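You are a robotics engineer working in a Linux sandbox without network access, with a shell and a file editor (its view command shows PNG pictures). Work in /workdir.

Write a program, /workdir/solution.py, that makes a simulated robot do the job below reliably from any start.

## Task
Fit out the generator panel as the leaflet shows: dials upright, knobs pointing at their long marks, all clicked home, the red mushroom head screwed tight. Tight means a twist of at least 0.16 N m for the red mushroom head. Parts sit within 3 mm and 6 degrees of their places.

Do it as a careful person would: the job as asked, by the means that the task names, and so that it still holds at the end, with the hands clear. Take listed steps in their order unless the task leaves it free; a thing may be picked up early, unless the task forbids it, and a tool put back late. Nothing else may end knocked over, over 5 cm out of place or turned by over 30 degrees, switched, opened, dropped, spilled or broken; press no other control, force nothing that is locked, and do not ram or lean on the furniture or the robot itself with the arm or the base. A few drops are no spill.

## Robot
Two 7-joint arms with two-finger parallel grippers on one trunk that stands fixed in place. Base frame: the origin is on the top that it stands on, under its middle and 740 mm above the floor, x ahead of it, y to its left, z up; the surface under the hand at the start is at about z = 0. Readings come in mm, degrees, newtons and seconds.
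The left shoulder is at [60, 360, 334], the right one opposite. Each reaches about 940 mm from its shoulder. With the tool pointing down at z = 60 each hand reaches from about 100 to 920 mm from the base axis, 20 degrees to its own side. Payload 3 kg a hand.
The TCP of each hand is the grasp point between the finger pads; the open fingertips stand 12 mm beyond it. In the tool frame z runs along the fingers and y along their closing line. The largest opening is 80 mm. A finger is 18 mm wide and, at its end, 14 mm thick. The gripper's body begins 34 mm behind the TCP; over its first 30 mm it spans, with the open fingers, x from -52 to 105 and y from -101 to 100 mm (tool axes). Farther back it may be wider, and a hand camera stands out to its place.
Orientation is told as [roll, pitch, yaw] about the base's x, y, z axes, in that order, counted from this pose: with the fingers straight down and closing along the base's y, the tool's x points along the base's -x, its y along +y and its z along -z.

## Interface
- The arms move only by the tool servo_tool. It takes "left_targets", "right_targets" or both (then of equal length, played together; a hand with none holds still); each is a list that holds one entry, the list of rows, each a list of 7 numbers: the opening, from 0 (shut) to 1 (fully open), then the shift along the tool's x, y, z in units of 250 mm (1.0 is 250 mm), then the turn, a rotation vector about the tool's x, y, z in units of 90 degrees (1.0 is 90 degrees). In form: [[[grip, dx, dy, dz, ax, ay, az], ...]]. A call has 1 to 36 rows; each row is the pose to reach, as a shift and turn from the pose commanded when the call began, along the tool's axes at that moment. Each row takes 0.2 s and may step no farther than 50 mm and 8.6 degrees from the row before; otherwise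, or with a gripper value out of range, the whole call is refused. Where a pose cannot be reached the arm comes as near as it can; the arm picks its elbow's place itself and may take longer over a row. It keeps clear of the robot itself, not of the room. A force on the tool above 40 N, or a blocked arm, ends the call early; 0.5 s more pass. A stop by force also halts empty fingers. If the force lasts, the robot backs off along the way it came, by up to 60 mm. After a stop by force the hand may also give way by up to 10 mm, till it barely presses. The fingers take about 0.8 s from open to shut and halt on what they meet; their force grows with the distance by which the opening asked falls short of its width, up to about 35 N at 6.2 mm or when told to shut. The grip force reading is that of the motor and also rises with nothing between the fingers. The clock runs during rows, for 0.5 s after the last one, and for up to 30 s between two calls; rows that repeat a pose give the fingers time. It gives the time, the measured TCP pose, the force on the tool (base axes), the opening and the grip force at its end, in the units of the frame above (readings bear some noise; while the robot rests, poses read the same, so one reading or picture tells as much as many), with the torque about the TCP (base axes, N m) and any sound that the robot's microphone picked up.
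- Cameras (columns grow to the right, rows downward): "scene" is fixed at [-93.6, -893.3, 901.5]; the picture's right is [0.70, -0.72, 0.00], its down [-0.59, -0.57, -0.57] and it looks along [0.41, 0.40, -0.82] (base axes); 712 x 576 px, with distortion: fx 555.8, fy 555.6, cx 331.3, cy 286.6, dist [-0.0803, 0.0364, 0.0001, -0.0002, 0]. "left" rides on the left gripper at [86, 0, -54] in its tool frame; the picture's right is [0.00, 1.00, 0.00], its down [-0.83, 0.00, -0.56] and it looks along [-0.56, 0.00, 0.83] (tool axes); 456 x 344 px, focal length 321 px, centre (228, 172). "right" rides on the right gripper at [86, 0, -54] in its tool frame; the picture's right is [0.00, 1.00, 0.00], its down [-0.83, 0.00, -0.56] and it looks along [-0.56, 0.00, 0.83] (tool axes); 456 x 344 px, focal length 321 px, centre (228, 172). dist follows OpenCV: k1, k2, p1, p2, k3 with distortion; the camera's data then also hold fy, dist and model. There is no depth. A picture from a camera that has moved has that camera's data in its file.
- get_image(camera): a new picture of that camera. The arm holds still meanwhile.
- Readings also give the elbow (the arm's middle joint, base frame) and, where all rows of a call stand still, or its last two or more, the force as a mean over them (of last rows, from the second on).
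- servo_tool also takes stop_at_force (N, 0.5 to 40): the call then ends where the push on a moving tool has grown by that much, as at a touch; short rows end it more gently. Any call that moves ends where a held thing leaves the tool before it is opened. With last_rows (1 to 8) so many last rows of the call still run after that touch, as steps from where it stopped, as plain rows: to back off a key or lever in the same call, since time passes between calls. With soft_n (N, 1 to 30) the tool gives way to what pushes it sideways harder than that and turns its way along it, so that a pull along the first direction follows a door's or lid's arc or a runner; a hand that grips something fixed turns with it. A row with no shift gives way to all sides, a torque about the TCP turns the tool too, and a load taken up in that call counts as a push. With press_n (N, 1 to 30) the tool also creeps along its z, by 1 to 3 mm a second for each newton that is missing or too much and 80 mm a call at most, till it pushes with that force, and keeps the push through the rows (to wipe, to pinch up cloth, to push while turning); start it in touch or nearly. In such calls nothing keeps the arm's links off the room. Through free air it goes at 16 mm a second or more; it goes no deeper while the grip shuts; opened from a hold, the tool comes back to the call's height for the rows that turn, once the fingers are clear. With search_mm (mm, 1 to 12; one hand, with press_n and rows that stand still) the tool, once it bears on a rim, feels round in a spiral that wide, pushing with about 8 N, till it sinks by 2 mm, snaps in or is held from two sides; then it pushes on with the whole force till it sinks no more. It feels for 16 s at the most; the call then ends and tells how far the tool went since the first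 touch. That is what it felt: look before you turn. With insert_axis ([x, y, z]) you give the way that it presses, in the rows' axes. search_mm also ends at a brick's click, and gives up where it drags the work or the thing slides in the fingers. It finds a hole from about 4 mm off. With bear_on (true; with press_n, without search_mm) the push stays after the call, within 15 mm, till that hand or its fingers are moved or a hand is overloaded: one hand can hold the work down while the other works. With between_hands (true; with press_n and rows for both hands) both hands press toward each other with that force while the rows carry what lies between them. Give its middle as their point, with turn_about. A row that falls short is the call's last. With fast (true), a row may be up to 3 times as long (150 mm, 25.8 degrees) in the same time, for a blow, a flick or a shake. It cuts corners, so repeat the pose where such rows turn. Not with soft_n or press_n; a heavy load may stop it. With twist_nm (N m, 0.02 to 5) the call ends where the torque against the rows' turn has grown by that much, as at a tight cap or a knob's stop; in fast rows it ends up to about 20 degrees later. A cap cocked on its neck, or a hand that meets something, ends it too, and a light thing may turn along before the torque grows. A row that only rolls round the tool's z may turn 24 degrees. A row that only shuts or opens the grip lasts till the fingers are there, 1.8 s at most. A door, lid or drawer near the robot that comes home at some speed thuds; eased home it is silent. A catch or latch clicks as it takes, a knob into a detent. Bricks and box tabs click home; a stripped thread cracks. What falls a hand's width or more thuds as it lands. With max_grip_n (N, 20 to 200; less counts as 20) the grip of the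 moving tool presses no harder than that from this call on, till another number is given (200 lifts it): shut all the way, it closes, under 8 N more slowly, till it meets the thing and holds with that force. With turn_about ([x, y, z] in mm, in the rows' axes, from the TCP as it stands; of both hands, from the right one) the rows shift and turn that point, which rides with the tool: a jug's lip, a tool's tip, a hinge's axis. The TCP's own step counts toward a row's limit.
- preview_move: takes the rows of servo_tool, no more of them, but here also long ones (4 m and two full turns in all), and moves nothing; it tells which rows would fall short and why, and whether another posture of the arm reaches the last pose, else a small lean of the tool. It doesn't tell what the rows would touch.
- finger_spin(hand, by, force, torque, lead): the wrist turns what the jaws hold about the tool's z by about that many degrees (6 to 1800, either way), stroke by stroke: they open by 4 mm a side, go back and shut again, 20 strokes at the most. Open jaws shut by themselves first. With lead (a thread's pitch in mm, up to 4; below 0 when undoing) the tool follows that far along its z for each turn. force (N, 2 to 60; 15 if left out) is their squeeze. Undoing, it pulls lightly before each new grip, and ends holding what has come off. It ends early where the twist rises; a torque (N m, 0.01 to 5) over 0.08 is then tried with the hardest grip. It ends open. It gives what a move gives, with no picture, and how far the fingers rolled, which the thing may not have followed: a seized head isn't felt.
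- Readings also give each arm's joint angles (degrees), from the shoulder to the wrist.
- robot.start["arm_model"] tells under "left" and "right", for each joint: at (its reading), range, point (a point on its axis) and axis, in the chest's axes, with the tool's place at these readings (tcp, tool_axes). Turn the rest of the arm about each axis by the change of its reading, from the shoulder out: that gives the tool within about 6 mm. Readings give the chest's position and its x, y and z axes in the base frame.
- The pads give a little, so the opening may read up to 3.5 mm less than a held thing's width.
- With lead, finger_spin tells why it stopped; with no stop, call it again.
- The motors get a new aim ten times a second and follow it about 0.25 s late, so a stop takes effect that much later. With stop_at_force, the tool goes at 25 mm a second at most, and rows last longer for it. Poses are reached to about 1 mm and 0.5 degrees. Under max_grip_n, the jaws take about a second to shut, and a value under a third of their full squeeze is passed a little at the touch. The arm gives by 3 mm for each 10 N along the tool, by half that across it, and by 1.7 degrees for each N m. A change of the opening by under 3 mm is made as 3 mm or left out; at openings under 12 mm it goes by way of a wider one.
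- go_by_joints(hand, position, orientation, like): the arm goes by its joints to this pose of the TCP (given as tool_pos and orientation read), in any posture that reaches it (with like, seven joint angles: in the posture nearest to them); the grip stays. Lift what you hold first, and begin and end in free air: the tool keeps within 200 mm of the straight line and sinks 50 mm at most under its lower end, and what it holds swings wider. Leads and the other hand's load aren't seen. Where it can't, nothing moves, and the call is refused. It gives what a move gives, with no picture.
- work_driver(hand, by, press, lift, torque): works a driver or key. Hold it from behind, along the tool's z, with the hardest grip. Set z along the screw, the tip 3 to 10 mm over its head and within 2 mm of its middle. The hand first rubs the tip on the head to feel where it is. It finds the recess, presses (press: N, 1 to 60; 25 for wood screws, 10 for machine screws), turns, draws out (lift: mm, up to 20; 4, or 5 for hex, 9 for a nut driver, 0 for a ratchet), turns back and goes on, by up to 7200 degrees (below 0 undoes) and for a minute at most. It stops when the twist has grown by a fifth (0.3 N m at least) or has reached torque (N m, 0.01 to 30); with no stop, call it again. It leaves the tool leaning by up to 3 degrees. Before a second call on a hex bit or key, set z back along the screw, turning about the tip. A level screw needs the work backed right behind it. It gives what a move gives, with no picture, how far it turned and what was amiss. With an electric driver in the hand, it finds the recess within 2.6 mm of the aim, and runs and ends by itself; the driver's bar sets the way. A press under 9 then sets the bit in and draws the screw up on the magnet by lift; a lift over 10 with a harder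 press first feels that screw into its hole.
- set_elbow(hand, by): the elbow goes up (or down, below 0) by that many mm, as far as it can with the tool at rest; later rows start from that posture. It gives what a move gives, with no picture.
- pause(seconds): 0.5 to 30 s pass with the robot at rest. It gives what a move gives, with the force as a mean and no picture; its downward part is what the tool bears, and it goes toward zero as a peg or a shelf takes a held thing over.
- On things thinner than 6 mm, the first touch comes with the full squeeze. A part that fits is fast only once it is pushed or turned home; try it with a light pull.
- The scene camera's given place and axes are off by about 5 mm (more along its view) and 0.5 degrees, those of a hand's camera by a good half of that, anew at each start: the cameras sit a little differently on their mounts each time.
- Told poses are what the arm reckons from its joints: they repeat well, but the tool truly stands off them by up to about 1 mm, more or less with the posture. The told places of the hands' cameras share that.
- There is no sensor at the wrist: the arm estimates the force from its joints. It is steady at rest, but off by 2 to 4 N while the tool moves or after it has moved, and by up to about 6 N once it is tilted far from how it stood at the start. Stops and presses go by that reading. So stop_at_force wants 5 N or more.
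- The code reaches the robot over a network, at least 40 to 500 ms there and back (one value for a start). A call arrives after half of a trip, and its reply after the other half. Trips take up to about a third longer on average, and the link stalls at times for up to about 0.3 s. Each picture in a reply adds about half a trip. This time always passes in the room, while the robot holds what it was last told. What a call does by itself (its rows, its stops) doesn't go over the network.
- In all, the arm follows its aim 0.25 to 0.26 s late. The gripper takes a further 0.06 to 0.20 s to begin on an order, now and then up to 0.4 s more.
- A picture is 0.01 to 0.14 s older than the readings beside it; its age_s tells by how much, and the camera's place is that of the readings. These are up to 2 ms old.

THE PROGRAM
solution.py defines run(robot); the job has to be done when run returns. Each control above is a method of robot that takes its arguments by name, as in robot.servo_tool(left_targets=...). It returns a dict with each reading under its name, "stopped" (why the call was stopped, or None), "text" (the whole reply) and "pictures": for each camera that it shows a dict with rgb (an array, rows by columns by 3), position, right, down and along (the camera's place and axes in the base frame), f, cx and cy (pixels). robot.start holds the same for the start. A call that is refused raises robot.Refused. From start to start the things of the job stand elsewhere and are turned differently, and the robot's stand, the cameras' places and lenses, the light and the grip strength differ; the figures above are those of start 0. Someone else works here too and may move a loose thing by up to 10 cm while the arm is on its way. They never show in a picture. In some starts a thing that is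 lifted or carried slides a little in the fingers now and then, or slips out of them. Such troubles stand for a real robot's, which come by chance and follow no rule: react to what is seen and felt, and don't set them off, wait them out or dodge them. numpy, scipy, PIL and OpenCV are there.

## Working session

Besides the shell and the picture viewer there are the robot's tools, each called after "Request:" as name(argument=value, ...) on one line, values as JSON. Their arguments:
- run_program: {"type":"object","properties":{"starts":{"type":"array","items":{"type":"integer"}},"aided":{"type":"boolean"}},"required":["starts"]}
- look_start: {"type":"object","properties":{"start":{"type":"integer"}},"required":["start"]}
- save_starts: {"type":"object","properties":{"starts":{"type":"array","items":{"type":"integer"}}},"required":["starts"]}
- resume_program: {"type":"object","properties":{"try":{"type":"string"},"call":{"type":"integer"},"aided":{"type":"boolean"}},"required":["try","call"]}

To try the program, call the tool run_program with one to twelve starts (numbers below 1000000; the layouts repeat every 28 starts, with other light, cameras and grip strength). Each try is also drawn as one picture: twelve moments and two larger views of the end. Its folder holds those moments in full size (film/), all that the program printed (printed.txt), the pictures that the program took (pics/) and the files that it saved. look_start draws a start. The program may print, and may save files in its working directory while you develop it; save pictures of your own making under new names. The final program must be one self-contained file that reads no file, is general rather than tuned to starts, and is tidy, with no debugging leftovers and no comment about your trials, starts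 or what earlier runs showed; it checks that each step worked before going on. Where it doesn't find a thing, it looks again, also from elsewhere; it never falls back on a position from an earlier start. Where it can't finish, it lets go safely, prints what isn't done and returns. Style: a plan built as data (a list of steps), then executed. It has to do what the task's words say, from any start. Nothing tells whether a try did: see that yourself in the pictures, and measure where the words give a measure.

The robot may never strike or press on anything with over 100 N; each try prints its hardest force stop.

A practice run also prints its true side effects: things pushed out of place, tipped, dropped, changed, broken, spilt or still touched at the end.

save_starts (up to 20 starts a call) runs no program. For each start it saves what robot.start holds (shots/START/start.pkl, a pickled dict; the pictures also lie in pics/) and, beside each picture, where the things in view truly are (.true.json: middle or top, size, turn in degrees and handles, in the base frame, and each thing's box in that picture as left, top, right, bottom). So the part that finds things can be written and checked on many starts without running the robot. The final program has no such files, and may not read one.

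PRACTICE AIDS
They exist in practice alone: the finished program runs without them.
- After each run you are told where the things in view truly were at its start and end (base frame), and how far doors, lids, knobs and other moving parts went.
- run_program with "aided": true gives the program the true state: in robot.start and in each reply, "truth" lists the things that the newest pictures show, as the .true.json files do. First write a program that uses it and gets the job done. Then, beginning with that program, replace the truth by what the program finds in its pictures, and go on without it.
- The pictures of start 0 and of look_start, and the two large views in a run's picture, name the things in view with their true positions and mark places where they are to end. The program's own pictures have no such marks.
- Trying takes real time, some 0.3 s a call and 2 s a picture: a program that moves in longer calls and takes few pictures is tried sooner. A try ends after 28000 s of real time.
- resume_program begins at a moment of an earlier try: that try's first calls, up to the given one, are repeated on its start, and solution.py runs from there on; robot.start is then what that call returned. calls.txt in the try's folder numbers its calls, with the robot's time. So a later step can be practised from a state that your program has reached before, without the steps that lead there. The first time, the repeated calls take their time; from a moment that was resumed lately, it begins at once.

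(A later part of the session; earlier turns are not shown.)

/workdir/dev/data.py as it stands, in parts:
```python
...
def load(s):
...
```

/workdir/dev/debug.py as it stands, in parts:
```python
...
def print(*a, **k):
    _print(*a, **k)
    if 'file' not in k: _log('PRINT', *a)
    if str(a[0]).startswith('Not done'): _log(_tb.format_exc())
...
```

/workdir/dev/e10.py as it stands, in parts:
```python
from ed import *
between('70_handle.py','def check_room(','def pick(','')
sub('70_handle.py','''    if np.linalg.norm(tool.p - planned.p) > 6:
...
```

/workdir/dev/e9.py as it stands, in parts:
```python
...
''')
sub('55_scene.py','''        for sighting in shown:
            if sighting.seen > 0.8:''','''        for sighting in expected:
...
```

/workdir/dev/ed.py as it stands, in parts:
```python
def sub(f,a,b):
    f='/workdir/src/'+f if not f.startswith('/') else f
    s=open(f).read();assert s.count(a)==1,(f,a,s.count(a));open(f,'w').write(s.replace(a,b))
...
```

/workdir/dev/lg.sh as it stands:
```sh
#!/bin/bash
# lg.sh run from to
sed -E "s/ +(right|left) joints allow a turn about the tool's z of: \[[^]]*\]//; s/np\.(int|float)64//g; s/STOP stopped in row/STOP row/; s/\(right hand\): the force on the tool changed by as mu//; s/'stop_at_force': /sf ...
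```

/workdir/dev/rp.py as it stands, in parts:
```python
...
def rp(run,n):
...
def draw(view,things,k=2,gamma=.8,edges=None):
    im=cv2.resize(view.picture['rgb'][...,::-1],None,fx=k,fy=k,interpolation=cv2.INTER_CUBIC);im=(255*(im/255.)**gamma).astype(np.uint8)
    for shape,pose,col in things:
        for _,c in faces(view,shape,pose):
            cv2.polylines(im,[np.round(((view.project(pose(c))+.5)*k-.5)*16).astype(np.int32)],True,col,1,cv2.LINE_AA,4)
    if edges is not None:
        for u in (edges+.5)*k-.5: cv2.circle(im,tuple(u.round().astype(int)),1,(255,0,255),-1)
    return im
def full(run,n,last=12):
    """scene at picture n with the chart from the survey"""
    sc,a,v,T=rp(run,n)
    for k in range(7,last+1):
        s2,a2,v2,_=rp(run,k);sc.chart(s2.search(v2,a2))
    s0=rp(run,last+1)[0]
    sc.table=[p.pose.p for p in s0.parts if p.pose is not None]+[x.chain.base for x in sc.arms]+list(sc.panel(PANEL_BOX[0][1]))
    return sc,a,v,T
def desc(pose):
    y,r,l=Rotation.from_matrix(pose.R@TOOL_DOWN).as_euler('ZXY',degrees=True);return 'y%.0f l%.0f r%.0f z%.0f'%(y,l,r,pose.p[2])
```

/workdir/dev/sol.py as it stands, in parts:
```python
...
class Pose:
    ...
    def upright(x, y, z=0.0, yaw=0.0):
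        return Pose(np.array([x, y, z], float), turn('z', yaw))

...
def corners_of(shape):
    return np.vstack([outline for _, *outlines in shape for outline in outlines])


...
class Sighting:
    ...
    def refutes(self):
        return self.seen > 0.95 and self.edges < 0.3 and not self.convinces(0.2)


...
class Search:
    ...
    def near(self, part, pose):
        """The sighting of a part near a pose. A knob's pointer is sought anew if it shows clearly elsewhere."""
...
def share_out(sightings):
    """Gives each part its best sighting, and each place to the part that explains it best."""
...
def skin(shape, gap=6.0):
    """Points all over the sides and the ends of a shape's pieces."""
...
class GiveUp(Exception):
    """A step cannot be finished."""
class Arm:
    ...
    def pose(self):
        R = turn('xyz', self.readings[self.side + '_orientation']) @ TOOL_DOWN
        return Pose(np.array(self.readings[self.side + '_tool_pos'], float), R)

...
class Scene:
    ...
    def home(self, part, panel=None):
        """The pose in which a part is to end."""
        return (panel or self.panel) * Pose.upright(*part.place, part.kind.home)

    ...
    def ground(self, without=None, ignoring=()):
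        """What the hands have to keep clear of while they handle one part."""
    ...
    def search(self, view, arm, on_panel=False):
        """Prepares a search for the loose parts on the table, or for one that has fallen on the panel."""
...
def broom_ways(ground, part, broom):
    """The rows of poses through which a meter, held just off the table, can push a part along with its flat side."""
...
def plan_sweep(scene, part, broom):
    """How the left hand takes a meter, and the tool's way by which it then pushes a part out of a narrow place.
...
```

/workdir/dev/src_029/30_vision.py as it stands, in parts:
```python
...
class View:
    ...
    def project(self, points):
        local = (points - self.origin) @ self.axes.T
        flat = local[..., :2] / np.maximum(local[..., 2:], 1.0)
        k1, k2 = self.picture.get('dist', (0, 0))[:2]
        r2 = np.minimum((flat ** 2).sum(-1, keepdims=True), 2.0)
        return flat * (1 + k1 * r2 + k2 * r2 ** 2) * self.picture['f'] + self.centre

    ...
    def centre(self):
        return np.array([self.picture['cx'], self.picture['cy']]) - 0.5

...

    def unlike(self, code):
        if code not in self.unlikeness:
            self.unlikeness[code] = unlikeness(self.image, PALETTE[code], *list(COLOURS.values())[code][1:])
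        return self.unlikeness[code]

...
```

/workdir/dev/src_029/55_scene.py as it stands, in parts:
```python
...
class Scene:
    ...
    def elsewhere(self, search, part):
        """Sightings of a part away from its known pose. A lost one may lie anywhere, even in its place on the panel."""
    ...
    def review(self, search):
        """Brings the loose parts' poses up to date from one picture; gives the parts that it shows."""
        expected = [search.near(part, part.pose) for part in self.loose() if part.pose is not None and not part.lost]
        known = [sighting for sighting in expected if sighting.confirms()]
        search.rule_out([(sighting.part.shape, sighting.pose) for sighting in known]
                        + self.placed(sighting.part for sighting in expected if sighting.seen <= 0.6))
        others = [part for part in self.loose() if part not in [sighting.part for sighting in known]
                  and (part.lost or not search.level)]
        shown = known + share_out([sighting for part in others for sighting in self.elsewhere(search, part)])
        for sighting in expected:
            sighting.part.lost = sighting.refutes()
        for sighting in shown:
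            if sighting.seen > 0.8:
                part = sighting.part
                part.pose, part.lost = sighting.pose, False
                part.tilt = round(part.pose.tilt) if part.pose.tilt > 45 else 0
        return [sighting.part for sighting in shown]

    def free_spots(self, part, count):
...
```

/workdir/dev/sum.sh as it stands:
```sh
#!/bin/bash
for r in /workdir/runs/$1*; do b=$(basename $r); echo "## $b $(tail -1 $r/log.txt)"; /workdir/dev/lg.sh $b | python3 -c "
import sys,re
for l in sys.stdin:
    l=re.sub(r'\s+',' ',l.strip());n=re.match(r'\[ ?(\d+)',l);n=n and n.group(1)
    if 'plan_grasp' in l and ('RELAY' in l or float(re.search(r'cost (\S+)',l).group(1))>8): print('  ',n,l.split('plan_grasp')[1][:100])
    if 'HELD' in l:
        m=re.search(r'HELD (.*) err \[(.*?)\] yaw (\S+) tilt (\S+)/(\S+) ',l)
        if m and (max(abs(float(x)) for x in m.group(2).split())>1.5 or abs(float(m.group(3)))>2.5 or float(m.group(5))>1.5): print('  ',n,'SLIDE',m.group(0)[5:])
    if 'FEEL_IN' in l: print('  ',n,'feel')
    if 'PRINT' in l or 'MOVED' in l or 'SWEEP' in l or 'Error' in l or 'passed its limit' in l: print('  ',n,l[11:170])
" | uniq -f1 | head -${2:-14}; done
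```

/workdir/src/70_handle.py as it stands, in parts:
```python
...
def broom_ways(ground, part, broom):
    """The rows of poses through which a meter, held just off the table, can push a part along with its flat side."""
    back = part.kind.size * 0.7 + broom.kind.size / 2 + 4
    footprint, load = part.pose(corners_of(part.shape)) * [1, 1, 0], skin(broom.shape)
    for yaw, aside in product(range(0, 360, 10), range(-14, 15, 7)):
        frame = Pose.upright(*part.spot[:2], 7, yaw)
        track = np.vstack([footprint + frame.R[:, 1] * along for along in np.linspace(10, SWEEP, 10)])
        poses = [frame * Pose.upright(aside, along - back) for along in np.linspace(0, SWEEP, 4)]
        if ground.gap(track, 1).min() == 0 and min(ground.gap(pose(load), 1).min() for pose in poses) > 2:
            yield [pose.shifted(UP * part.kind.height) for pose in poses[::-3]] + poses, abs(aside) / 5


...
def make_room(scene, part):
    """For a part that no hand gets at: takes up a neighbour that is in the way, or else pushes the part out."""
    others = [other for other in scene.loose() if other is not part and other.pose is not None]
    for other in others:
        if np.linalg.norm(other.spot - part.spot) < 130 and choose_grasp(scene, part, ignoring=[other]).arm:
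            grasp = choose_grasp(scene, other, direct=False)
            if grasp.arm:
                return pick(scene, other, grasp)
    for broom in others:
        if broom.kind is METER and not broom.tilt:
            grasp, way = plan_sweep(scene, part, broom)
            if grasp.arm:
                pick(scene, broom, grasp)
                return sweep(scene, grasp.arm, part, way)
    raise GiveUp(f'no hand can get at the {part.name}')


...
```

```bash
cd /workdir; ls runs | tail -14; dev/sum.sh 029 8; cat dev/rp.py; cat dev/p3.py | head -40
```

```text
028_start5
028_start9
029_start52
029_start53
029_start54
029_start55
029_start58
029_start60
029_start62
029_start63
029_start67
029_start68
029_start72
029_start77
## 029_start52 [290  869s] END
   38 SLIDE black meter err [ 1.6 -0.3 0.1] yaw 0.1 tilt 0.4/1 
   130 SLIDE white lamp err [2.2 0.6 0.5] yaw -0.0 tilt 0.1/1 
   218 feel
   255  black knob cost 10.7 right [ 296.5 -245.5 20.5] y53.0 l40.0 r-0.0 direct tilt 0
## 029_start53 [309  956s] END
   55 SLIDE grey meter err [ 1.9 0.6 -0.3] yaw -0.5 tilt 0.3/1 
   72 SLIDE white meter err [1.6 0.7 0.2] yaw 0.7 tilt 0.1/0 
   79 MOVED yellow stop collar [ 451. -124. 5.] [ 465. -109. 5.] 0
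   80 MOVED yellow stop collar [ 465. -109. 5.] [488. -85. 5.] 0
   81 MOVED yellow stop collar [488. -85. 5.] [507. -65. 5.] 0
   81 PRINT yellow collar: things have shifted round the yellow collar
   183 SLIDE blue lamp err [2.1 0.5 0. ] yaw -0.0 tilt 0.0/0 
   254 SLIDE black button err [1.8 0.5 0.1] yaw -0.2 tilt 0.2/0 
## 029_start54 [371 1170s] END
   33 PRINT black meter: the black meter slipped out of the fingers
   34 MOVED black panel meter [128. -69. 21.] [135. -61. 21.] 0
   70 feel
   149 SLIDE white lamp err [ 1.8 -0.2 -0.5] yaw -0.0 tilt 0.3/0 
   154  yellow lamp cost 16.4 right [ 167.3 -448.5 40.8] y-67.5 l55.0 r14.0 RELAY tilt 0.0
   184 feel
   199 SLIDE green lamp err [ 1.9 -0.9 0.6] yaw 0.0 tilt 0.3/1 
   233 SLIDE red lamp err [ 1.9 -0.7 -0.3] yaw 0.0 tilt 0.4/0 
## 029_start55 [337 1034s] END
   33 PRINT black meter: the black meter slipped out of the fingers
   34 MOVED black panel meter [ 233. -164. 21.] [ 238. -161. 21.] 0
   78 PRINT white meter: the white meter slipped out of the fingers
   79 MOVED white panel meter [ 332. -162. 21.] [ 356. -170. 21.] 0
   113 r servo [ 391.1 -562.7 65.3] y-45.6 l0.2 r-0.1 w46.5 F [-2.7 2. 4.1] {sf(8)} STOP row 24 (right hand): the force on the tool passed its limit stops so far: 1, 
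   133 feel
   169 SLIDE yellow lamp err [ 0.6 -0.8 0.3] yaw -0.0 tilt 0.3/2 
   238 SLIDE green button err [-0.6 -0.3 2.1] yaw -0.4 tilt 0.3/2 
## 029_start58 [359 1120s] END
   26  black meter cost 11.4 left [ 164.1 -199.5 44.5] y-158.4 l-0.0 r0.0 RELAY tilt 0.0
   82 SLIDE grey meter err [2. 0.2 0.2] yaw -0.8 tilt 0.1/0 
   185 SLIDE white lamp err [ 2. -0.3 -0.4] yaw -0.0 tilt 0.4/1 
   270 SLIDE green button err [ 1.7 -0.4 0. ] yaw 0.3 tilt 0.1/0 
   326  blue knob cost 19.0 right [ 158.4 -268.4 23.1] y17.9 l50.0 r-14.0 RELAY tilt 0
   332  MOVED blue pointer knob [ 159. -266. 10.] [ 161. -271. 10.] 2
## 029_start60 [348 1031s] END
   48 MOVED grey panel meter [427. -40. 21.] [500. -76. 21.] 0
   50 PRINT grey meter: the fingers missed the grey meter
   245  black button cost 18.2 right [ 178.3 -452.4 41.1] y-66.7 l50.0 r14.0 RELAY tilt 0.0
   251 MOVED square black pushbutton [ 178. -452. 19.] [ 180. -448. 21.] 9
   277  black knob cost 11.3 left [ 200.3 -208.9 18.2] y175.1 l5.0 r0.0 RELAY tilt 0
   290 PRINT black knob: the black knob does not show in its place
   295  black knob cost 11.3 left [ 199.9 -208.5 18.2] y176.1 l5.0 r0.0 RELAY tilt 0
   342 SLIDE blue knob err [-1.7 -0.5 0.9] yaw -1.1 tilt 0.1/5 
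## 029_start62 [338 1119s] END
   138 MOVED yellow pilot lamp [ 311. -569. 19.] [ 264. -527. 19.] 0
   140 PRINT yellow lamp: the fingers missed the yellow lamp
   141 MOVED red pilot lamp [ 292. -620. 19.] [ 290. -631. 19.] 0
   241 SLIDE red button err [ 2.1 -0.4 0.1] yaw 0.3 tilt 0.2/0 
   246  black button cost 12.3 right [ 146. -487.8 41.1] y-96.6 l50.0 r-0.0 RELAY tilt 0.0
   278  black knob cost 12.2 left [ 169.7 -239.3 17.5] y-155.0 l-0.0 r8.0 RELAY tilt 0
   332 SLIDE blue knob err [2.5 0.6 0.1] yaw -0.2 tilt 0.0/0 
## 029_start63 [321  924s] END
   62 MOVED white panel meter [ 263. -146. 21.] [ 214. -167. 21.] 0
   64 PRINT white meter: things have shifted round the white meter
   168 feel
   277  blue knob cost 12.7 left [ 169.9 -253.5 18.9] y-96.4 l-10.0 r-0.0 RELAY tilt 0
## 029_start67 [313  917s] END
   26  black meter cost 13.9 right [ 118. -238.4 47.1] y52.2 l50.0 r0.0 RELAY tilt 0.0
   136 MOVED white pilot lamp [ 348. -741. 19.] [ 326. -751. 19.] 0
   137 MOVED white pilot lamp [ 326. -751. 19.] [ 296. -765. 19.] 0
   138 PRINT white lamp: things have shifted round the white lamp
   277  black knob cost 10.6 right [ 318.5 -239.7 20.5] y48.8 l40.0 r0.0 direct tilt 0
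## 029_start68 [323 1014s] END
   26  black meter cost 14.0 left [ 165.6 -262.4 47.2] y-175.6 l-25.0 r-0.0 RELAY tilt 0.0
   65 feel
   247 MOVED square red pushbutton [ 484. -748. 19.] [ 558. -732. 19.] 0
   249 PRINT red button: the fingers missed the red button
   267 feel
   287  black knob cost 11.1 left [ 306.7 -224.6 17.5] y-114.7 l-0.0 r0.0 RELAY tilt 0
   322  PRINT Not done: fit the blue knob: no hand can get at the blue knob
## 029_start72 [357 1077s] END
   40 feel
   203 MOVED square green pushbutton [ 365. -451. 19.] [ 338. -458. 19.] 0
   204 MOVED square green pushbutton [ 338. -458. 19.] [ 316. -463. 19.] 0
   205 MOVED square green pushbutton [ 316. -463. 19.] [ 309. -465. 19.] 0
   205 PRINT green button: things have shifted round the green button
   205  green button cost 9.0 right [ 311.2 -464.4 39.9] y-21.0 l10.0 r-0.0 direct tilt 0
   206 MOVED square green pushbutton [ 309. -465. 19.] [ 292. -470. 19.] 0
   210 PRINT green button: things have shifted round the green button
## 029_start77 [359 1123s] END
   26  black meter cost 11.5 right [ 136.4 -191.9 47.5] y97.9 l40.0 r0.0 RELAY tilt 0.0
   57 SLIDE black meter err [ 1.1 -0.6 3.6] yaw -0.3 tilt 0.4/1 
   91 SLIDE white meter err [ 1.9 -1.1 -0.7] yaw 0.0 tilt 0.2/1 
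   145 SLIDE white lamp err [ 1.4 -0.1 3. ] yaw 0.0 tilt 0.3/1 
   248 SLIDE red button err [ 1. -0.2 3.6] yaw -0.3 tilt 0.1/2 
   261 PRINT black button: the black button slipped out of the fingers
   282  black knob cost 23.6 left [ 192.6 -296.4 22.9] y-168.1 l-20.0 r14.0 RELAY tilt 0
   297 MOVED black pointer knob [ 191. -297. 10.] [ 192. -301. 12.] 9
"""replay helper: rebuild scene/arm/view from a debug pkl"""
from vis import *
import glob
ST=pickle.load(open('/workdir/shots/0/start.pkl','rb'))
class Rob:
    start=ST
def P_(x): return None if x is None else Pose(*x)
def rp(run,n):
    d=pickle.load(open(glob.glob(f'/workdir/runs/{run}*/p{n:03d}.pkl')[0],'rb')) if not isinstance(n,str) else pickle.load(open(n,'rb'))
    rd=dict(ST);arms=[Arm(Rob,k,rd) for k in('right','left')];sc=Scene(leaflet_steps(),arms)
    a=arms[d['side']=='left'];T=P_(d['pose'])
    rd[a.side+'_tool_pos']=T.p;rd[a.side+'_orientation']=Rotation.from_matrix(T.R@TOOL_DOWN).as_euler('xyz',degrees=True);rd[a.side+'_gripper_width']=d['opening']
    a.mount,a.white=d['mount'],d['white'];sc.panel=P_(d['panel']);sc.leaflet=P_(d['leaflet'])
    for p in sc.parts:
        p.pose,p.mounted,p.lost=P_(d['parts'][p.name][0]),*d['parts'][p.name][1:]
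        if p.name==d['part']: a.part=p;a.held=P_(d['held'])
    return sc,a,View(d['pic'],a.mount,a.white),d['truth']
def draw(view,things,k=2,gamma=.8,edges=None):
    im=cv2.resize(view.picture['rgb'][...,::-1],None,fx=k,fy=k,interpolation=cv2.INTER_CUBIC);im=(255*(im/255.)**gamma).astype(np.uint8)
    for shape,pose,col in things:
        for _,c in faces(view,shape,pose):
            cv2.polylines(im,[np.round(((view.project(pose(c))+.5)*k-.5)*16).astype(np.int32)],True,col,1,cv2.LINE_AA,4)
    if edges is not None:
        for u in (edges+.5)*k-.5: cv2.circle(im,tuple(u.round().astype(int)),1,(255,0,255),-1)
    return im
def full(run,n,last=12):
    """scene at picture n with the chart from the survey"""
    sc,a,v,T=rp(run,n)
    for k in range(7,last+1):
        s2,a2,v2,_=rp(run,k);sc.chart(s2.search(v2,a2))
    s0=rp(run,last+1)[0]
    sc.table=[p.pose.p for p in s0.parts if p.pose is not None]+[x.chain.base for x in sc.arms]+list(sc.panel(PANEL_BOX[0][1]))
    return sc,a,v,T
def desc(pose):
    y,r,l=Rotation.from_matrix(pose.R@TOOL_DOWN).as_euler('ZXY',degrees=True);return 'y%.0f l%.0f r%.0f z%.0f'%(y,l,r,pose.p[2])
from t5 import *
class Rob:
    def __init__(s,st): s.start=st
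def scene_of(s):
    pics,T,P,L,m,white=setup(s);st=pickle.load(open(f'../shots/{s}/start.pkl','rb'))
    rd=dict(st);arms=[Arm(Rob(st),k,rd) for k in('right','left')];sc=Scene(leaflet_steps(),arms)
    sc.panel=Pose.upright(330,round((P.p[1]+50)/100)*100-50,50);sc.leaflet=L;a=arms[0]
    for k in range(6):
        v=View(pics[f's{k}'],m,white);tp=toolpose(v.picture);rd['right_tool_pos']=tp.p;rd['right_orientation']=Rotation.from_matrix(tp.R@TOOL_DOWN).as_euler('xyz',degrees=True)
        sc.chart(sc.search(v,a))
    for p in sc.parts: p.pose=tpose(T[TN[p.name]])
    sc.table=[p.pose.p for p in sc.parts]+[a.chain.base for a in arms]+list(sc.panel(PANEL_BOX[0][1]))
    return sc
def desc(pose):
    y,r,l=Rotation.from_matrix(pose.R@TOOL_DOWN).as_euler('ZXY',degrees=True);return 'y%.0f l%.0f r%.0f z%.0f'%(y,l,r,pose.p[2])
if __name__=='__main__':
  ims=[]
  for s in map(int,sys.argv[1:]):
    sc=scene_of(s);t=time.time();msg=[]
    g=sc.ground();im=np.dstack([sc.bare*90,np.minimum(g.height*4,255),(sc.clutter&~sc.bare)*200]).astype(np.uint8)
    for x in sc.free_spots(sc.parts[0],4): cv2.circle(im,tuple(map(int,Ground.cells(x)[::-1])),5,(255,255,255),-1)
    cv2.imwrite(f'/tmp/map{s}.png',im[::-1,::-1][70:420,120:])
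    for p in sc.parts:
        g=choose_grasp(sc,p)
        if g.arm is None:
            for o in sc.loose():
                if o is not p and np.linalg.norm(o.pose.p-p.pose.p)<110 and choose_grasp(sc,p,[o]).arm: g=choose_grasp(sc,p,[o]);msg.append('[after %s]'%o.name);break
        c,arm,G,d=g.cost,g.arm,g.tool,g.direct
        if not d or c>7: msg.append('   %s (%.0f,%.0f) %.1f %s %s %s'%(p.name,*p.pose.p[:2],c,arm and arm.side,G and desc(p.pose*G),'direct' if d else ''))
        p.pose=sc.home(p);p.mounted=True
    print(s,'%.0fs'%(time.time()-t),*msg,flush=True)
```

```bash
cd /workdir; dev/lg.sh 029_start68 20 110 170 | grep -v "servo\|go_by" | head -60; echo; dev/lg.sh 029_start62 320 340 200
```

```text
[ 20   44s]    r PIC p009
[ 22   51s]    r PIC p010
[ 24   58s]    r PIC p011
[ 26   67s]    r PIC p012
[ 26   95s] survey 
     black meter (array([ 165.6, -262.4,    0. ]), 4)
     grey meter (array([ 451.2, -146.9,   -0. ]), -14)
     white meter (array([ 350.4, -154. ,    0. ]), -25)
     yellow collar (array([ 461.8, -227.1,   -0. ]), 0)
     red mushroom head (array([ 369.6, -228.6,   -0. ]), 0)
     white lamp (array([ 490.4, -675.3,    0. ]), 0)
     yellow lamp (array([ 248.8, -654.7,    0. ]), 0)
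     green lamp (array([ 203.6, -718.2,    0. ]), 0)
     blue lamp (array([ 345.9, -716.8,   -0. ]), 0)
     red lamp (array([ 289. , -721.5,   -0. ]), 0)
     green button (array([ 361.7, -652.7,    0. ]), 5)
     red button (array([ 484.1, -747.8,    0. ]), 2)
     black button (array([ 187.1, -659.5,   -0. ]), 75)
     black knob (array([ 307.8, -223.9,    0. ]), -35)
     blue knob (array([ 177.3, -341.2,    0. ]), 4) (67.2s)
[ 26   95s] ===== black meter
[ 26  110s] plan_grasp black meter cost 14.0 left [ 165.6 -262.4   47.2] y-175.6 l-25.0 r-0.0 RELAY tilt 0.0
[ 29  124s]    l PIC p013
[ 31  129s]    l PIC p014
[ 33  133s]    l PIC p015
[ 35  137s]    l PIC p016
[ 35  138s] calibrate [ 328.5 -450.6   50. ] yaw -0.75 mount [-1.93, 1.18, -2.94, -0.16, 0.32, -0.68] err 0.12 (1.1s)
[ 39  144s]    l PIC p017
[ 39  147s] review black meter err [-0.4 -0.4 -0.5] yaw -0.4 tilt 0.0/0 foot 0.0/0.0; blue knob (2.7s)
[ 44  160s]    l PIC p018
[ 44  161s] review  (0.8s)
[ 50  175s] plan_grasp black meter cost 2.6 right [138.  -24.   44.5] y157.5 l0.0 r0.0 direct tilt 0
[ 55  186s]    r PIC p019
[ 55  187s] review black meter err [ 0.3  0.1 -0.5] yaw 0.1 tilt 0.0/0 foot 0.0/0.0 (1.5s)
[ 63  205s]    r PIC p020
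[ 63  205s] panel_seen HELD black meter err [ 1.  -0.5 -0.1] yaw 0.0 tilt 0.1/0 foot 62.4/62.0; panel shift [1.  1.1 0.9] (0.0s)
[ 65  209s] FEEL_IN
[ 69  228s] ===== grey meter
[ 69  229s] plan_grasp grey meter cost 1.6 right [ 451.2 -146.9   46.4] y-14.1 l15.0 r-0.0 direct tilt 0.0
[ 73  237s]    r PIC p021
[ 73  245s] review grey meter err [-0.2 -0.3 -0.5] yaw -0.4 tilt 0.0/0 foot 0.0/0.0; yellow collar; red mushroom head (7.9s)
[ 81  258s]    r PIC p022
[ 81  259s] panel_seen HELD grey meter err [-0.3 -0.2 -0.1] yaw -0.4 tilt 0.4/0 foot 62.4/62.0; panel shift [-0.4  0.  -0.1] (0.3s)
[ 86  356s] free_hemmed_in  (82.8s)
[ 86  356s] ===== white meter
[ 86  357s] plan_grasp white meter cost 2.0 right [ 350.4 -154.    45.2] y65.1 l5.0 r0.0 direct tilt 0.0
[ 90  380s]    r PIC p023
[ 90  382s] review white meter err [ 0.4 -0.7 -0.5] yaw 0.0 tilt 0.0/0 foot 0.0/0.0; red mushroom head (1.2s)
[ 98  400s]    r PIC p024
[ 98  400s] panel_seen HELD white meter err [ 0.  -0.2  0.6] yaw 0.0 tilt 0.3/1 foot 62.1/62.0; panel shift [ 0.3 -0.4  0.2] (0.0s)
[100  405s] FEEL_IN
[104  424s] ===== yellow collar
[104  425s] plan_grasp yellow collar cost 0.4 right [ 461.8 -227.1   14.5] y30.0 l0.0 r-0.0 direct tilt 0.0
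[108  431s]    r PIC p025
[108  431s] review yellow collar err [ 0.5 -0.3 -0.5] yaw 0.0 tilt 0.0/0 foot -0.0/0.0 (0.3s)

[320 1070s]    r servo [ 286.4 -412.7  159.2] y-14.6 l30.0 r0.0 w33.8 F [-0.1  0.1 -1.7]   
[320 1070s] ===== blue knob
[320 1072s] plan_grasp blue knob cost 4.3 right [ 157.4 -147.9   20.4] y6.3 l30.0 r0.0 direct tilt 0
[321 1075s]    r go_by [ 161.9 -138.3  159.6] y6.2 l29.9 r-0.1 w33.8 F [ 1.2  0.  -1. ]   
[322 1077s]    r servo [ 157.1 -147.8   75.7] y6.2 l30.0 r0.0 w33.8 F [ 1.6  0.3 -1.1]   
[324 1078s]    r PIC p051
[324 1079s] review blue knob err [ 1.7  1.4 -0.5] yaw 0.6 tilt 0.0/0 foot 0.0/0.0 (0.2s)
[325 1082s]    r servo [ 157.3 -146.7   20.4] y7.3 l30.0 r-0.1 w33.8 F [0.  0.7 0.4] {sf(8)}  
[326 1083s]    r servo [ 157.3 -146.7   20.6] y7.3 l30.0 r-0.1 w23.4 F [0.1 0.6 0.6]   
[327 1088s]    r servo [ 161.9 -137.8  160.1] y7.2 l30.0 r0.0 w23.4 F [ 0.8 -0.2 -2.5]   
[328 1093s]    r go_by [ 278.9 -471.6  159.7] y23.3 l30.0 r0.0 w23.4 F [ 2.1  1.5 -0.4]   
[329 1095s]    r servo [ 270.8 -466.   126.6] y23.4 l30.0 r-0.1 w23.4 F [ 0.4 -0.2 -0.2]   
[331 1099s]    r servo [ 270.1 -466.6   96.2] y23.3 l30.0 r0.0 w23.4 F [ 1.6  0.6 -0.3] {sf(10)}  
[332 1101s]    r PIC p052
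[332 1101s] panel_seen HELD blue knob err [2.5 0.6 0.1] yaw -0.2 tilt 0.0/0 foot 75.6/76.0; panel shift [-1.2  0.8  0.1] (0.0s)
[332 1101s] load_seen err [2.5 0.6 0.1] yaw 0.0 tilt 0.0/0 foot 75.6/76.0 (0.0s)
[333 1104s]    r servo [ 269.4 -465.9   94.4] y22.8 l30.0 r0.0 w23.4 F [ 1.8  0.6 -0.4]   
[334 1108s]    r servo [ 269.6 -465.7   74.7] y22.8 l30.0 r0.0 w23.4 F [1.  0.6 0.9] {sf(12)}  
[335 1113s]    r servo [ 269.6 -465.9   71.5] y23.2 l30.1 r0.0 w23.4 F [ 0.5  1.7 -1.4] {sf(22)} STOP row 12  heard: snap
[336 1114s]    r servo [ 269.7 -465.9   71.5] y23.2 l30.1 r0.0 w33.4 F [1.  1.  0.3]   
[337 1116s]    r servo [ 278.7 -470.6  160.3] y23.2 l30.0 r0.0 w33.4 F [ 0.9  0.2 -1.1]   
[338 1119s]    r go_by [ 303.5 -270.8  760. ] y19.8 l0.0 r0.1 w33.4 F [ 1.4  0.6 -1.7]   
[338 1119s] END
```

```bash
cd /workdir; ls runs/029_start62 | grep -v pkl; ls runs/029_start62/film; ls runs | grep -E "025|026"
```

```text
calls.txt
film
film.png
log.txt
pics
printed.txt
solution.py
00_0s.png
01_26s.png
02_55s.png
03_94s.png
04_120s.png
05_177s.png
06_220s.png
07_336s.png
08_434s.png
09_571s.png
10_708s.png
11_866s.png
025_start10
025_start12
025_start14
025_start15
025_start3
025_start5
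025_start8
026_start28
026_start29
026_start32
026_start40
026_start44
026_start45
026_start46
026_start47
026_start48
026_start49
026_start50
026_start51
```

View /workdir/runs/029_start62/film.png

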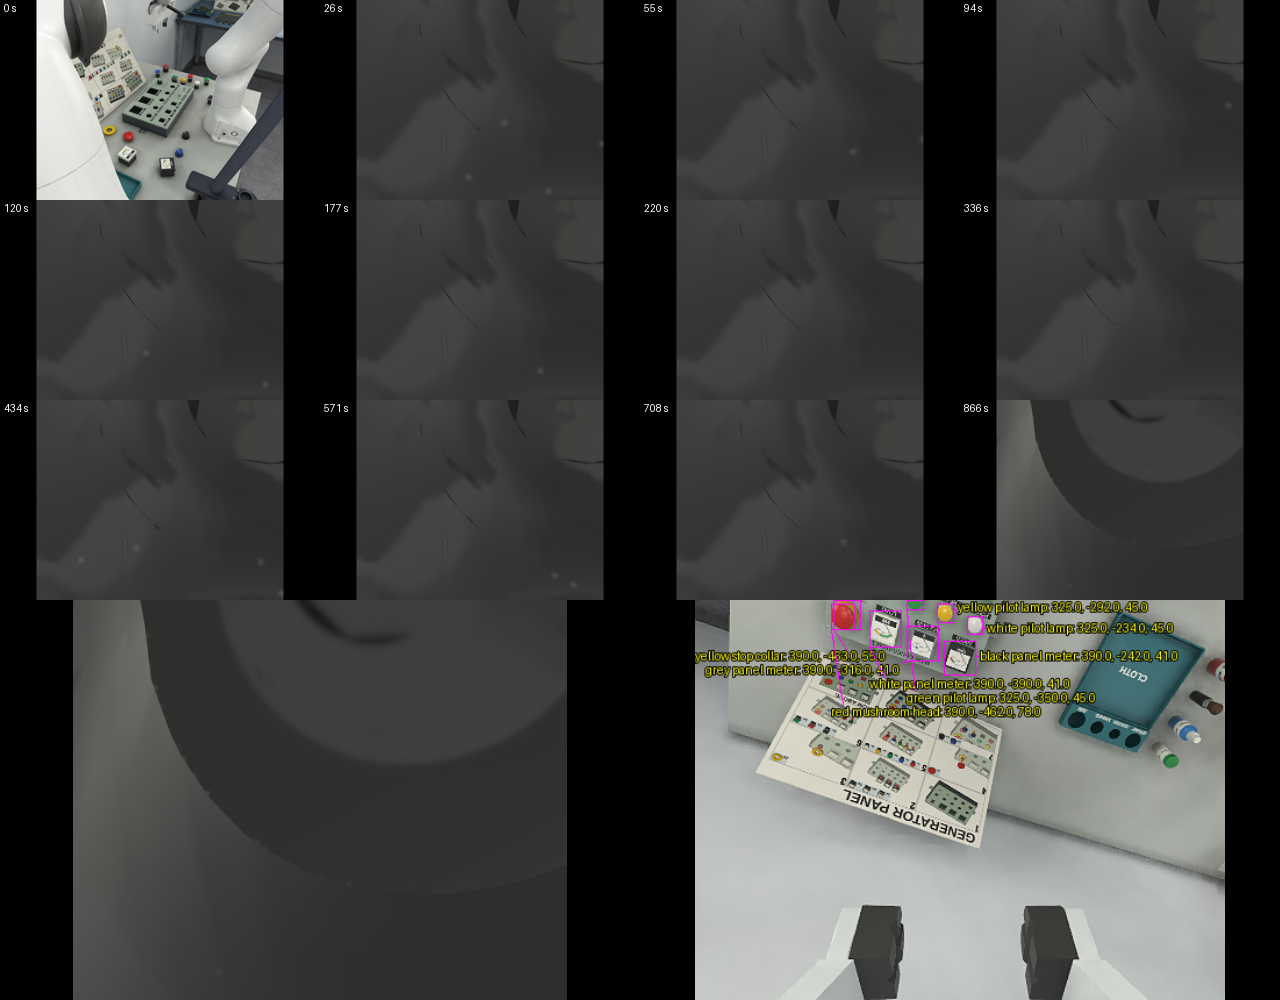

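```bash
cd /workdir/dev; ls ../shots | sort -n | tr '\n' ' '; cat > y1.py <<'E'
from rp import *
import json
for f in sorted(glob.glob('/workdir/shots/*/start.pkl'),key=lambda f:int(f.split('/')[-2])):
    st=pickle.load(open(f,'rb'));p=st['pictures']['scene']
    print(f.split('/')[-2],np.round(p['position']),np.round(p['along'],2),end=' | ')
print()
for f in sorted(glob.glob('/workdir/runs/029*/pics/000_scene.json')):
    d=json.load(open(f));print(f.split('/')[-3],np.round(d['position']),end=' | ')
E
python3 y1.py; ls ../runs/029_start62/pics | head -5
```

```text
0 1 2 3 4 5 6 7 8 9 10 11 12 13 14 15 16 17 18 19 20 21 22 23 24 25 26 27 0 [ -94. -893.  902.] [ 0.41  0.4  -0.82] | 1 [  105. -1089.   615.] [ 0.17  0.81 -0.56] | 2 [ 53. 120. 948.] [ 0.27 -0.5  -0.82] | 3 [  65. -965.  822.] [ 0.2   0.64 -0.74] | 4 [ -169. -1220.   956.] [ 0.38  0.66 -0.65] | 5 [  71. -957.  732.] [ 0.31  0.66 -0.68] | 6 [108. 190. 859.] [ 0.21 -0.53 -0.82] | 7 [-103.   66.  872.] [ 0.47 -0.38 -0.8 ] | 8 [   33. -1083.   735.] [ 0.4   0.65 -0.64] | 9 [ 97. 196. 939.] [ 0.21 -0.5  -0.84] | 10 [ -154. -1017.  1211.] [ 0.35  0.39 -0.85] | 11 [  85. -615. 1084.] [ 0.33  0.2  -0.92] | 12 [   84. -1111.   789.] [ 0.19  0.71 -0.67] | 13 [120.  68. 912.] [ 0.2  -0.49 -0.85] | 14 [-155. -997.  714.] [ 0.42  0.67 -0.61] | 15 [-124.  296.  631.] [ 0.55 -0.65 -0.52] | 16 [  70. -939.  725.] [ 0.24  0.71 -0.66] | 17 [ 22.  77. 945.] [ 0.31 -0.46 -0.83] | 18 [ -284. -1121.   970.] [ 0.51  0.56 -0.65] | 19 [  -36. -1398.   950.] [ 0.28  0.75 -0.6 ] | 20 [-153. -874.  758.] [ 0.49  0.53 -0.69] | 21 [  2. 169. 912.] [ 0.21 -0.57 -0.79] | 22 [ 83. 130. 965.] [ 0.22 -0.51 -0.83] | 23 [  -2. -912.  946.] [ 0.32  0.43 -0.85] | 24 [ 43.  44. 926.] [ 0.27 -0.48 -0.84] | 25 [-127. -941.  710.] [ 0.54  0.59 -0.6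 ] | 26 [  134. -1067.   750.] [ 0.08  0.74 -0.66] | 27 [ -80. -878.  942.] [ 0.38  0.37 -0.85] | 
029_start52 [  97. -942.  904.] | 029_start53 [-51. 338. 678.] | 029_start54 [-34. 158. 931.] | 029_start55 [  -2. -540. 1103.] | 029_start58 [   42. -1175.   692.] | 029_start60 [  122. -1006.   800.] | 029_start62 [-28. 395. 688.] | 029_start63 [   19. -1019.   816.] | 029_start67 [  132. -1059.   827.] | 029_start68 [ -264. -1292.   948.] | 029_start72 [  26. -889.  730.] | 029_start77 [  22. -983.  866.] | 000_left.json
000_left.png
000_right.json
000_right.png
000_scene.json
```

```bash
cd /workdir/dev; cat > y2.py <<'E'
from rp import *
import time
sc,a,v,T=full('029_start68',22)
for p in sc.parts[:2]: p.pose=sc.home(p);p.mounted=True
for x in sc.arms: x.part=None
part=sc.parts[-1];broom=sc.parts[2]
print(part.pose.p,part.pose.yaw,broom.pose.p,broom.pose.yaw,sc.panel.p,sc.panel.yaw)
t=time.time()
g=sc.ground(part,ignoring=[broom]);ways=list(broom_ways(g,part,broom));print(len(ways),[(round(w[0][-1].yaw),w[1]) for w in ways])
gr,way=plan_sweep(sc,part,broom);print(gr.cost,time.time()-t)
sc2,a,v,T=full('026_start40',13)
print(sc2.parts[-1].pose.p,sc2.panel.p,sc2.panel.yaw)
E
python3 y2.py; grep -h "SWEEP" ../runs/02[56]*/log.txt
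```

```text
[ 174.92 -344.51    0.  ] 4.228599882082107 [ 350.38 -154.02    0.  ] -24.88002329358851 [ 330.3  -449.92   50.  ] -0.21684097287698736
0 []
inf 0.07130956649780273
[ 177.18 -341.68    0.  ] [ 330.12 -450.02   50.  ] -0.32272816036051594
[ 43  152s] SWEEP blue knob [ 210.8 -384.9   54.2] y-170.0 l-25.0 r0.0 [ 193.4 -286.5   54.2] y-170.0 l-25.0 r0.0
[ 92  342s] SWEEP blue knob [ 202.9 -391.5   54.2] y180.0 l-25.0 r0.0 [ 202.9 -291.5   54.2] y180.0 l-25.0 r0.0
[158  458s] SWEEP black knob [ 204.1 -346.8   53.9] y180.0 l-20.0 r0.0 [ 204.1 -246.8   53.9] y180.0 l-20.0 r0.0
```

```bash
cd /workdir/dev; cat > y3.py <<'E'
from rp import *
sc,a,v,T=rp('029_start68',17)
se=sc.search(v,a);part=sc.parts[-1]
s=se.near(part,part.pose);print(part.pose.p,s.pose.p,s.evidence,s.seen,s.edges,T['blue pointer knob']['centre'],v.origin)
im=draw(v,[(part.shape,part.pose,(0,255,0)),(part.shape,s.pose,(0,0,255))],k=2)
im[cv2.resize(se.hidden.astype(np.uint8),None,fx=2,fy=2)>0]//=2
cv2.imwrite('/workdir/view/a.png',im)
E
python3 y3.py
```

```text
[ 177.28 -341.16    0.  ] [ 174.92 -344.51    0.  ] 132.53861870684395 0.9314822213343987 0.62 [177.0, -341.0, 10.0] [ 268.36 -252.13  117.53]
```

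View /workdir/view/a.png

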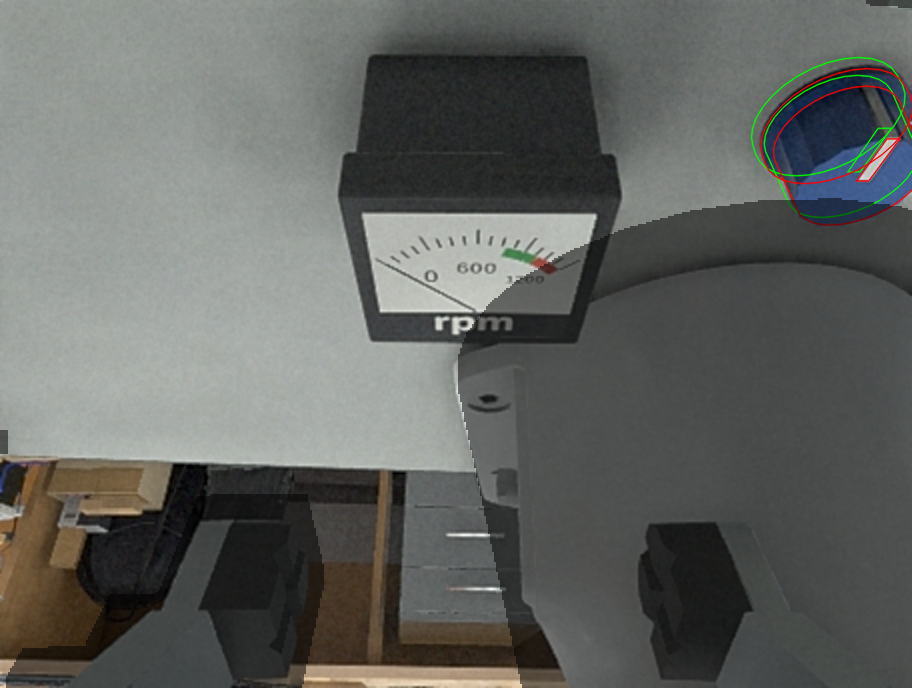

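```bash
cd /workdir; for r in runs/02[5-9]*; do grep -h -B1 "load_seen" $r/log.txt | grep -o "yaw [-0-9.]* tilt [0-9./]*" | paste - - | awk -v r=$(basename $r) '{ if ($6>1.5||$6<-1.5||$2>2||$2<-2) print r,"before",$2,"after",$6,$8}'; done; cat runs/02[5-9]*/log.txt | grep -c load_seen; dev/lg.sh 029_start54 290 371 180 | grep -v "go_by" | grep -i "knob\|load_seen\|snap"
```

```text
025_start12 before -1.1 after 4.5 0.4/0
025_start3 before -157.3 after -157.3 0.2/0
025_start3 before -156.8 after -157.2 0.2/0
025_start3 before -156.7 after -157.3 0.2/0
025_start3 before -155.8 after -155.6 0.2/0
025_start3 before -155.1 after -155.0 0.3/0
025_start3 before -155.0 after -155.2 0.2/0
025_start5 before -169.4 after -168.7 0.0/0
025_start5 before -168.8 after -169.1 0.0/0
025_start5 before -169.0 after -169.2 0.0/0
026_start28 before -1.1 after -1.8 0.1/0
026_start45 before -0.4 after -1.7 0.1/0
026_start50 before 6.5 after 3.1 0.3/0
027_start10 before 4.9 after 2.0 0.3/1
029_start53 before 4.6 after -0.1 0.4/1
029_start54 before -4.5 after -3.1 0.2/7
029_start54 before -2.9 after -2.6 0.8/6
029_start72 before 2.2 after 1.5 0.2/2
029_start72 before 6.1 after 2.5 0.4/1
67
[291  968s]    r servo [ 269.6 -350.7   67.7] y0.1 l35.1 r0.1 w27.1 F [ 0.4  4.  -1.6] {sf(22)} STOP row 12  heard: snap
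[293  971s] ===== black knob
[293  976s] plan_grasp black knob cost 13.4 left [ 192.5 -258.2   18.2] y-175.6 l5.0 r8.0 RELAY tilt 0
[305 1000s] PRINT black knob: the left arm would fall short
[305 1005s] plan_grasp black knob cost 18.0 left [ 192.5 -258.2   18.2] y-145.6 l5.0 r8.0 RELAY tilt 0
[310 1015s] review black knob err [-0.6 -0.2 -0.5] yaw -1.7 tilt 0.0/0 foot 0.0/0.0 (0.1s)
[315 1027s] review blue knob (0.1s)
[321 1044s] plan_grasp black knob cost 1.0 right [372.  -88.   20.4] y37.5 l30.0 r0.0 direct tilt 0
[326 1052s] review black knob err [ 1.7 -1.1 -0.5] yaw -0.1 tilt 0.0/0 foot 0.0/0.0; blue knob (0.2s)
[326 1052s] PRINT black knob: things have shifted round the black knob
[326 1054s] plan_grasp black knob cost 1.0 right [377.7 -90.1  20.4] y42.9 l30.0 r0.0 direct tilt 0
[331 1061s] review black knob err [ 1.7 -1.  -0.5] yaw 0.3 tilt 0.0/0 foot 0.0/0.0; blue knob (0.2s)
[339 1081s] panel_seen HELD black knob err [ 0.7 -0.9 -0.1] yaw -4.5 tilt 0.2/7 foot 75.4/73.0; panel shift [-0.3  0.4  0.1] (0.0s)
[339 1081s] load_seen err [ 0.7 -0.9 -0.1] yaw -3.1 tilt 0.2/7 foot 75.4/73.0 (0.0s)
[347 1104s] panel_seen HELD black knob err [-0.  -0.8 -0.1] yaw -2.9 tilt 0.8/6 foot 75.4/74.0; panel shift [0.  0.4 0.4] (0.0s)
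[347 1104s] load_seen err [-0.  -0.8 -0.1] yaw -2.6 tilt 0.8/6 foot 75.4/74.0 (0.0s)
[351 1124s]    r servo [ 269.2 -408.7   71. ] y-16.9 l29.1 r-0.3 w23.3 F [-1.8  1.1  0.9] {sf(22)} STOP row 12  heard: snap
[353 1127s] ===== blue knob
[353 1129s] plan_grasp blue knob cost 2.5 right [253.3 -84.8  20.4] y-1.2 l30.0 r-0.0 direct tilt 0
[357 1134s] review blue knob err [ 1.7 -1.4 -0.5] yaw 0.3 tilt 0.0/0 foot 0.0/0.0 (0.1s)
[365 1152s] panel_seen HELD blue knob err [ 0.8 -0.8  0.1] yaw 1.3 tilt 0.3/1 foot 75.6/76.0; panel shift [-0.3  0.4  0.2] (0.0s)
[365 1152s] load_seen err [ 0.8 -0.8  0.1] yaw 0.9 tilt 0.3/1 foot 75.6/76.0 (0.0s)
```

```bash
cd /workdir/dev; cat > e30.py <<'E'
from ed import *
sub('55_scene.py','''        shown = known + share_out([sighting for part in others for sighting in self.elsewhere(search, part)])
        for sighting in expected:
            sighting.part.lost = sighting.refutes()
        for sighting in shown:
            if sighting.seen > 0.8:
                part = sighting.part
                part.pose, part.lost = sighting.pose, False
                part.tilt = round(part.pose.tilt) if part.pose.tilt > 45 else 0
        return [sighting.part for sighting in shown]
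''','''        moved = share_out([sighting for part in others for sighting in self.elsewhere(search, part)])
        for sighting in expected:
            sighting.part.lost = sighting.refutes()
        for sighting in moved + [each for each in known if search.view.is_sharp_at(each.pose.p)]:
            if sighting.seen > 0.8:
                part = sighting.part
                part.pose, part.lost = sighting.pose, False
                part.tilt = round(part.pose.tilt) if part.pose.tilt > 45 else 0
        return [sighting.part for sighting in known + moved]
'''.replace('is_sharp_at','measures_well'))
sub('30_vision.py','''    def unlike(self, code):''','''    def measures_well(self, point):
        """Toward the picture's sides, small errors of the camera's mount grow to several millimetres."""
        return abs(self.project(point)[0] - self.centre[0]) < self.size[0] / 3

    def unlike(self, code):''')
sub('70_handle.py','''    footprint, load = part.pose(corners_of(part.shape)) * [1, 1, 0], skin(broom.shape)
''','''    footprint, load = part.pose(corners_of(part.shape) * [0.6, 0.6, 1]) * [1, 1, 0], skin(broom.shape)
''')
sub('70_handle.py','''    raise GiveUp(f'no hand can get at the {part.name}')
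''','''    part.lost = not part.stayed
    raise (Trouble if part.lost else GiveUp)(f'no hand can get at the {part.name}')
''')
E
python3 e30.py; cd ..; ./build.sh d; cd dev; cat > y2.py <<'E'
from rp import *
import time
sc,a,v,T=full('029_start68',22)
for p in sc.parts[:2]: p.pose=sc.home(p);p.mounted=True
for x in sc.arms: x.part=None
part=sc.parts[-1];broom=sc.parts[2]
for dx,dy in((0,0),(-2,-3.5),(-4,0),(3,0),(0,-15),(0,-30),(0,20),(20,-30),(25,-60)):
    part.pose=Pose.upright(177+dx,-341+dy,0,4);t=time.time()
    g=sc.ground(part,ignoring=[broom]);ways=list(broom_ways(g,part,broom))
    gr,way=plan_sweep(sc,part,broom);print(dx,dy,len(ways),round(gr.cost,1),way and (way[2].p.round(),way[-1].p.round(),desc(way[2])),round(time.time()-t),flush=True)
E
python3 y2.py
```

```text
0 0 3 -3.6 (array([ 203., -390.,   54.]), array([ 203., -290.,   54.]), 'y180 l-25 r0 z54') 2
-2 -3.5 4 -6.9 (array([ 209., -388.,   54.]), array([ 192., -290.,   54.]), 'y-170 l-20 r0 z54') 2
-4 0 4 -9.7 (array([ 207., -385.,   54.]), array([ 190., -286.,   54.]), 'y-170 l-20 r0 z54') 2
3 0 8 -8.1 (array([ 207., -386.,   54.]), array([ 190., -287.,   54.]), 'y-170 l-20 r0 z54') 3
0 -15 5 -3.0 (array([ 203., -405.,   54.]), array([ 203., -305.,   54.]), 'y180 l-25 r0 z54') 2
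0 -30 4 8.3 (array([ 211., -415.,   54.]), array([ 194., -316.,   54.]), 'y-170 l-25 r0 z54') 2
0 20 5 -11.8 (array([ 204., -366.,   54.]), array([ 187., -267.,   54.]), 'y-170 l-20 r0 z54') 3
20 -30 6 inf None 3
25 -60 7 inf None 3
```

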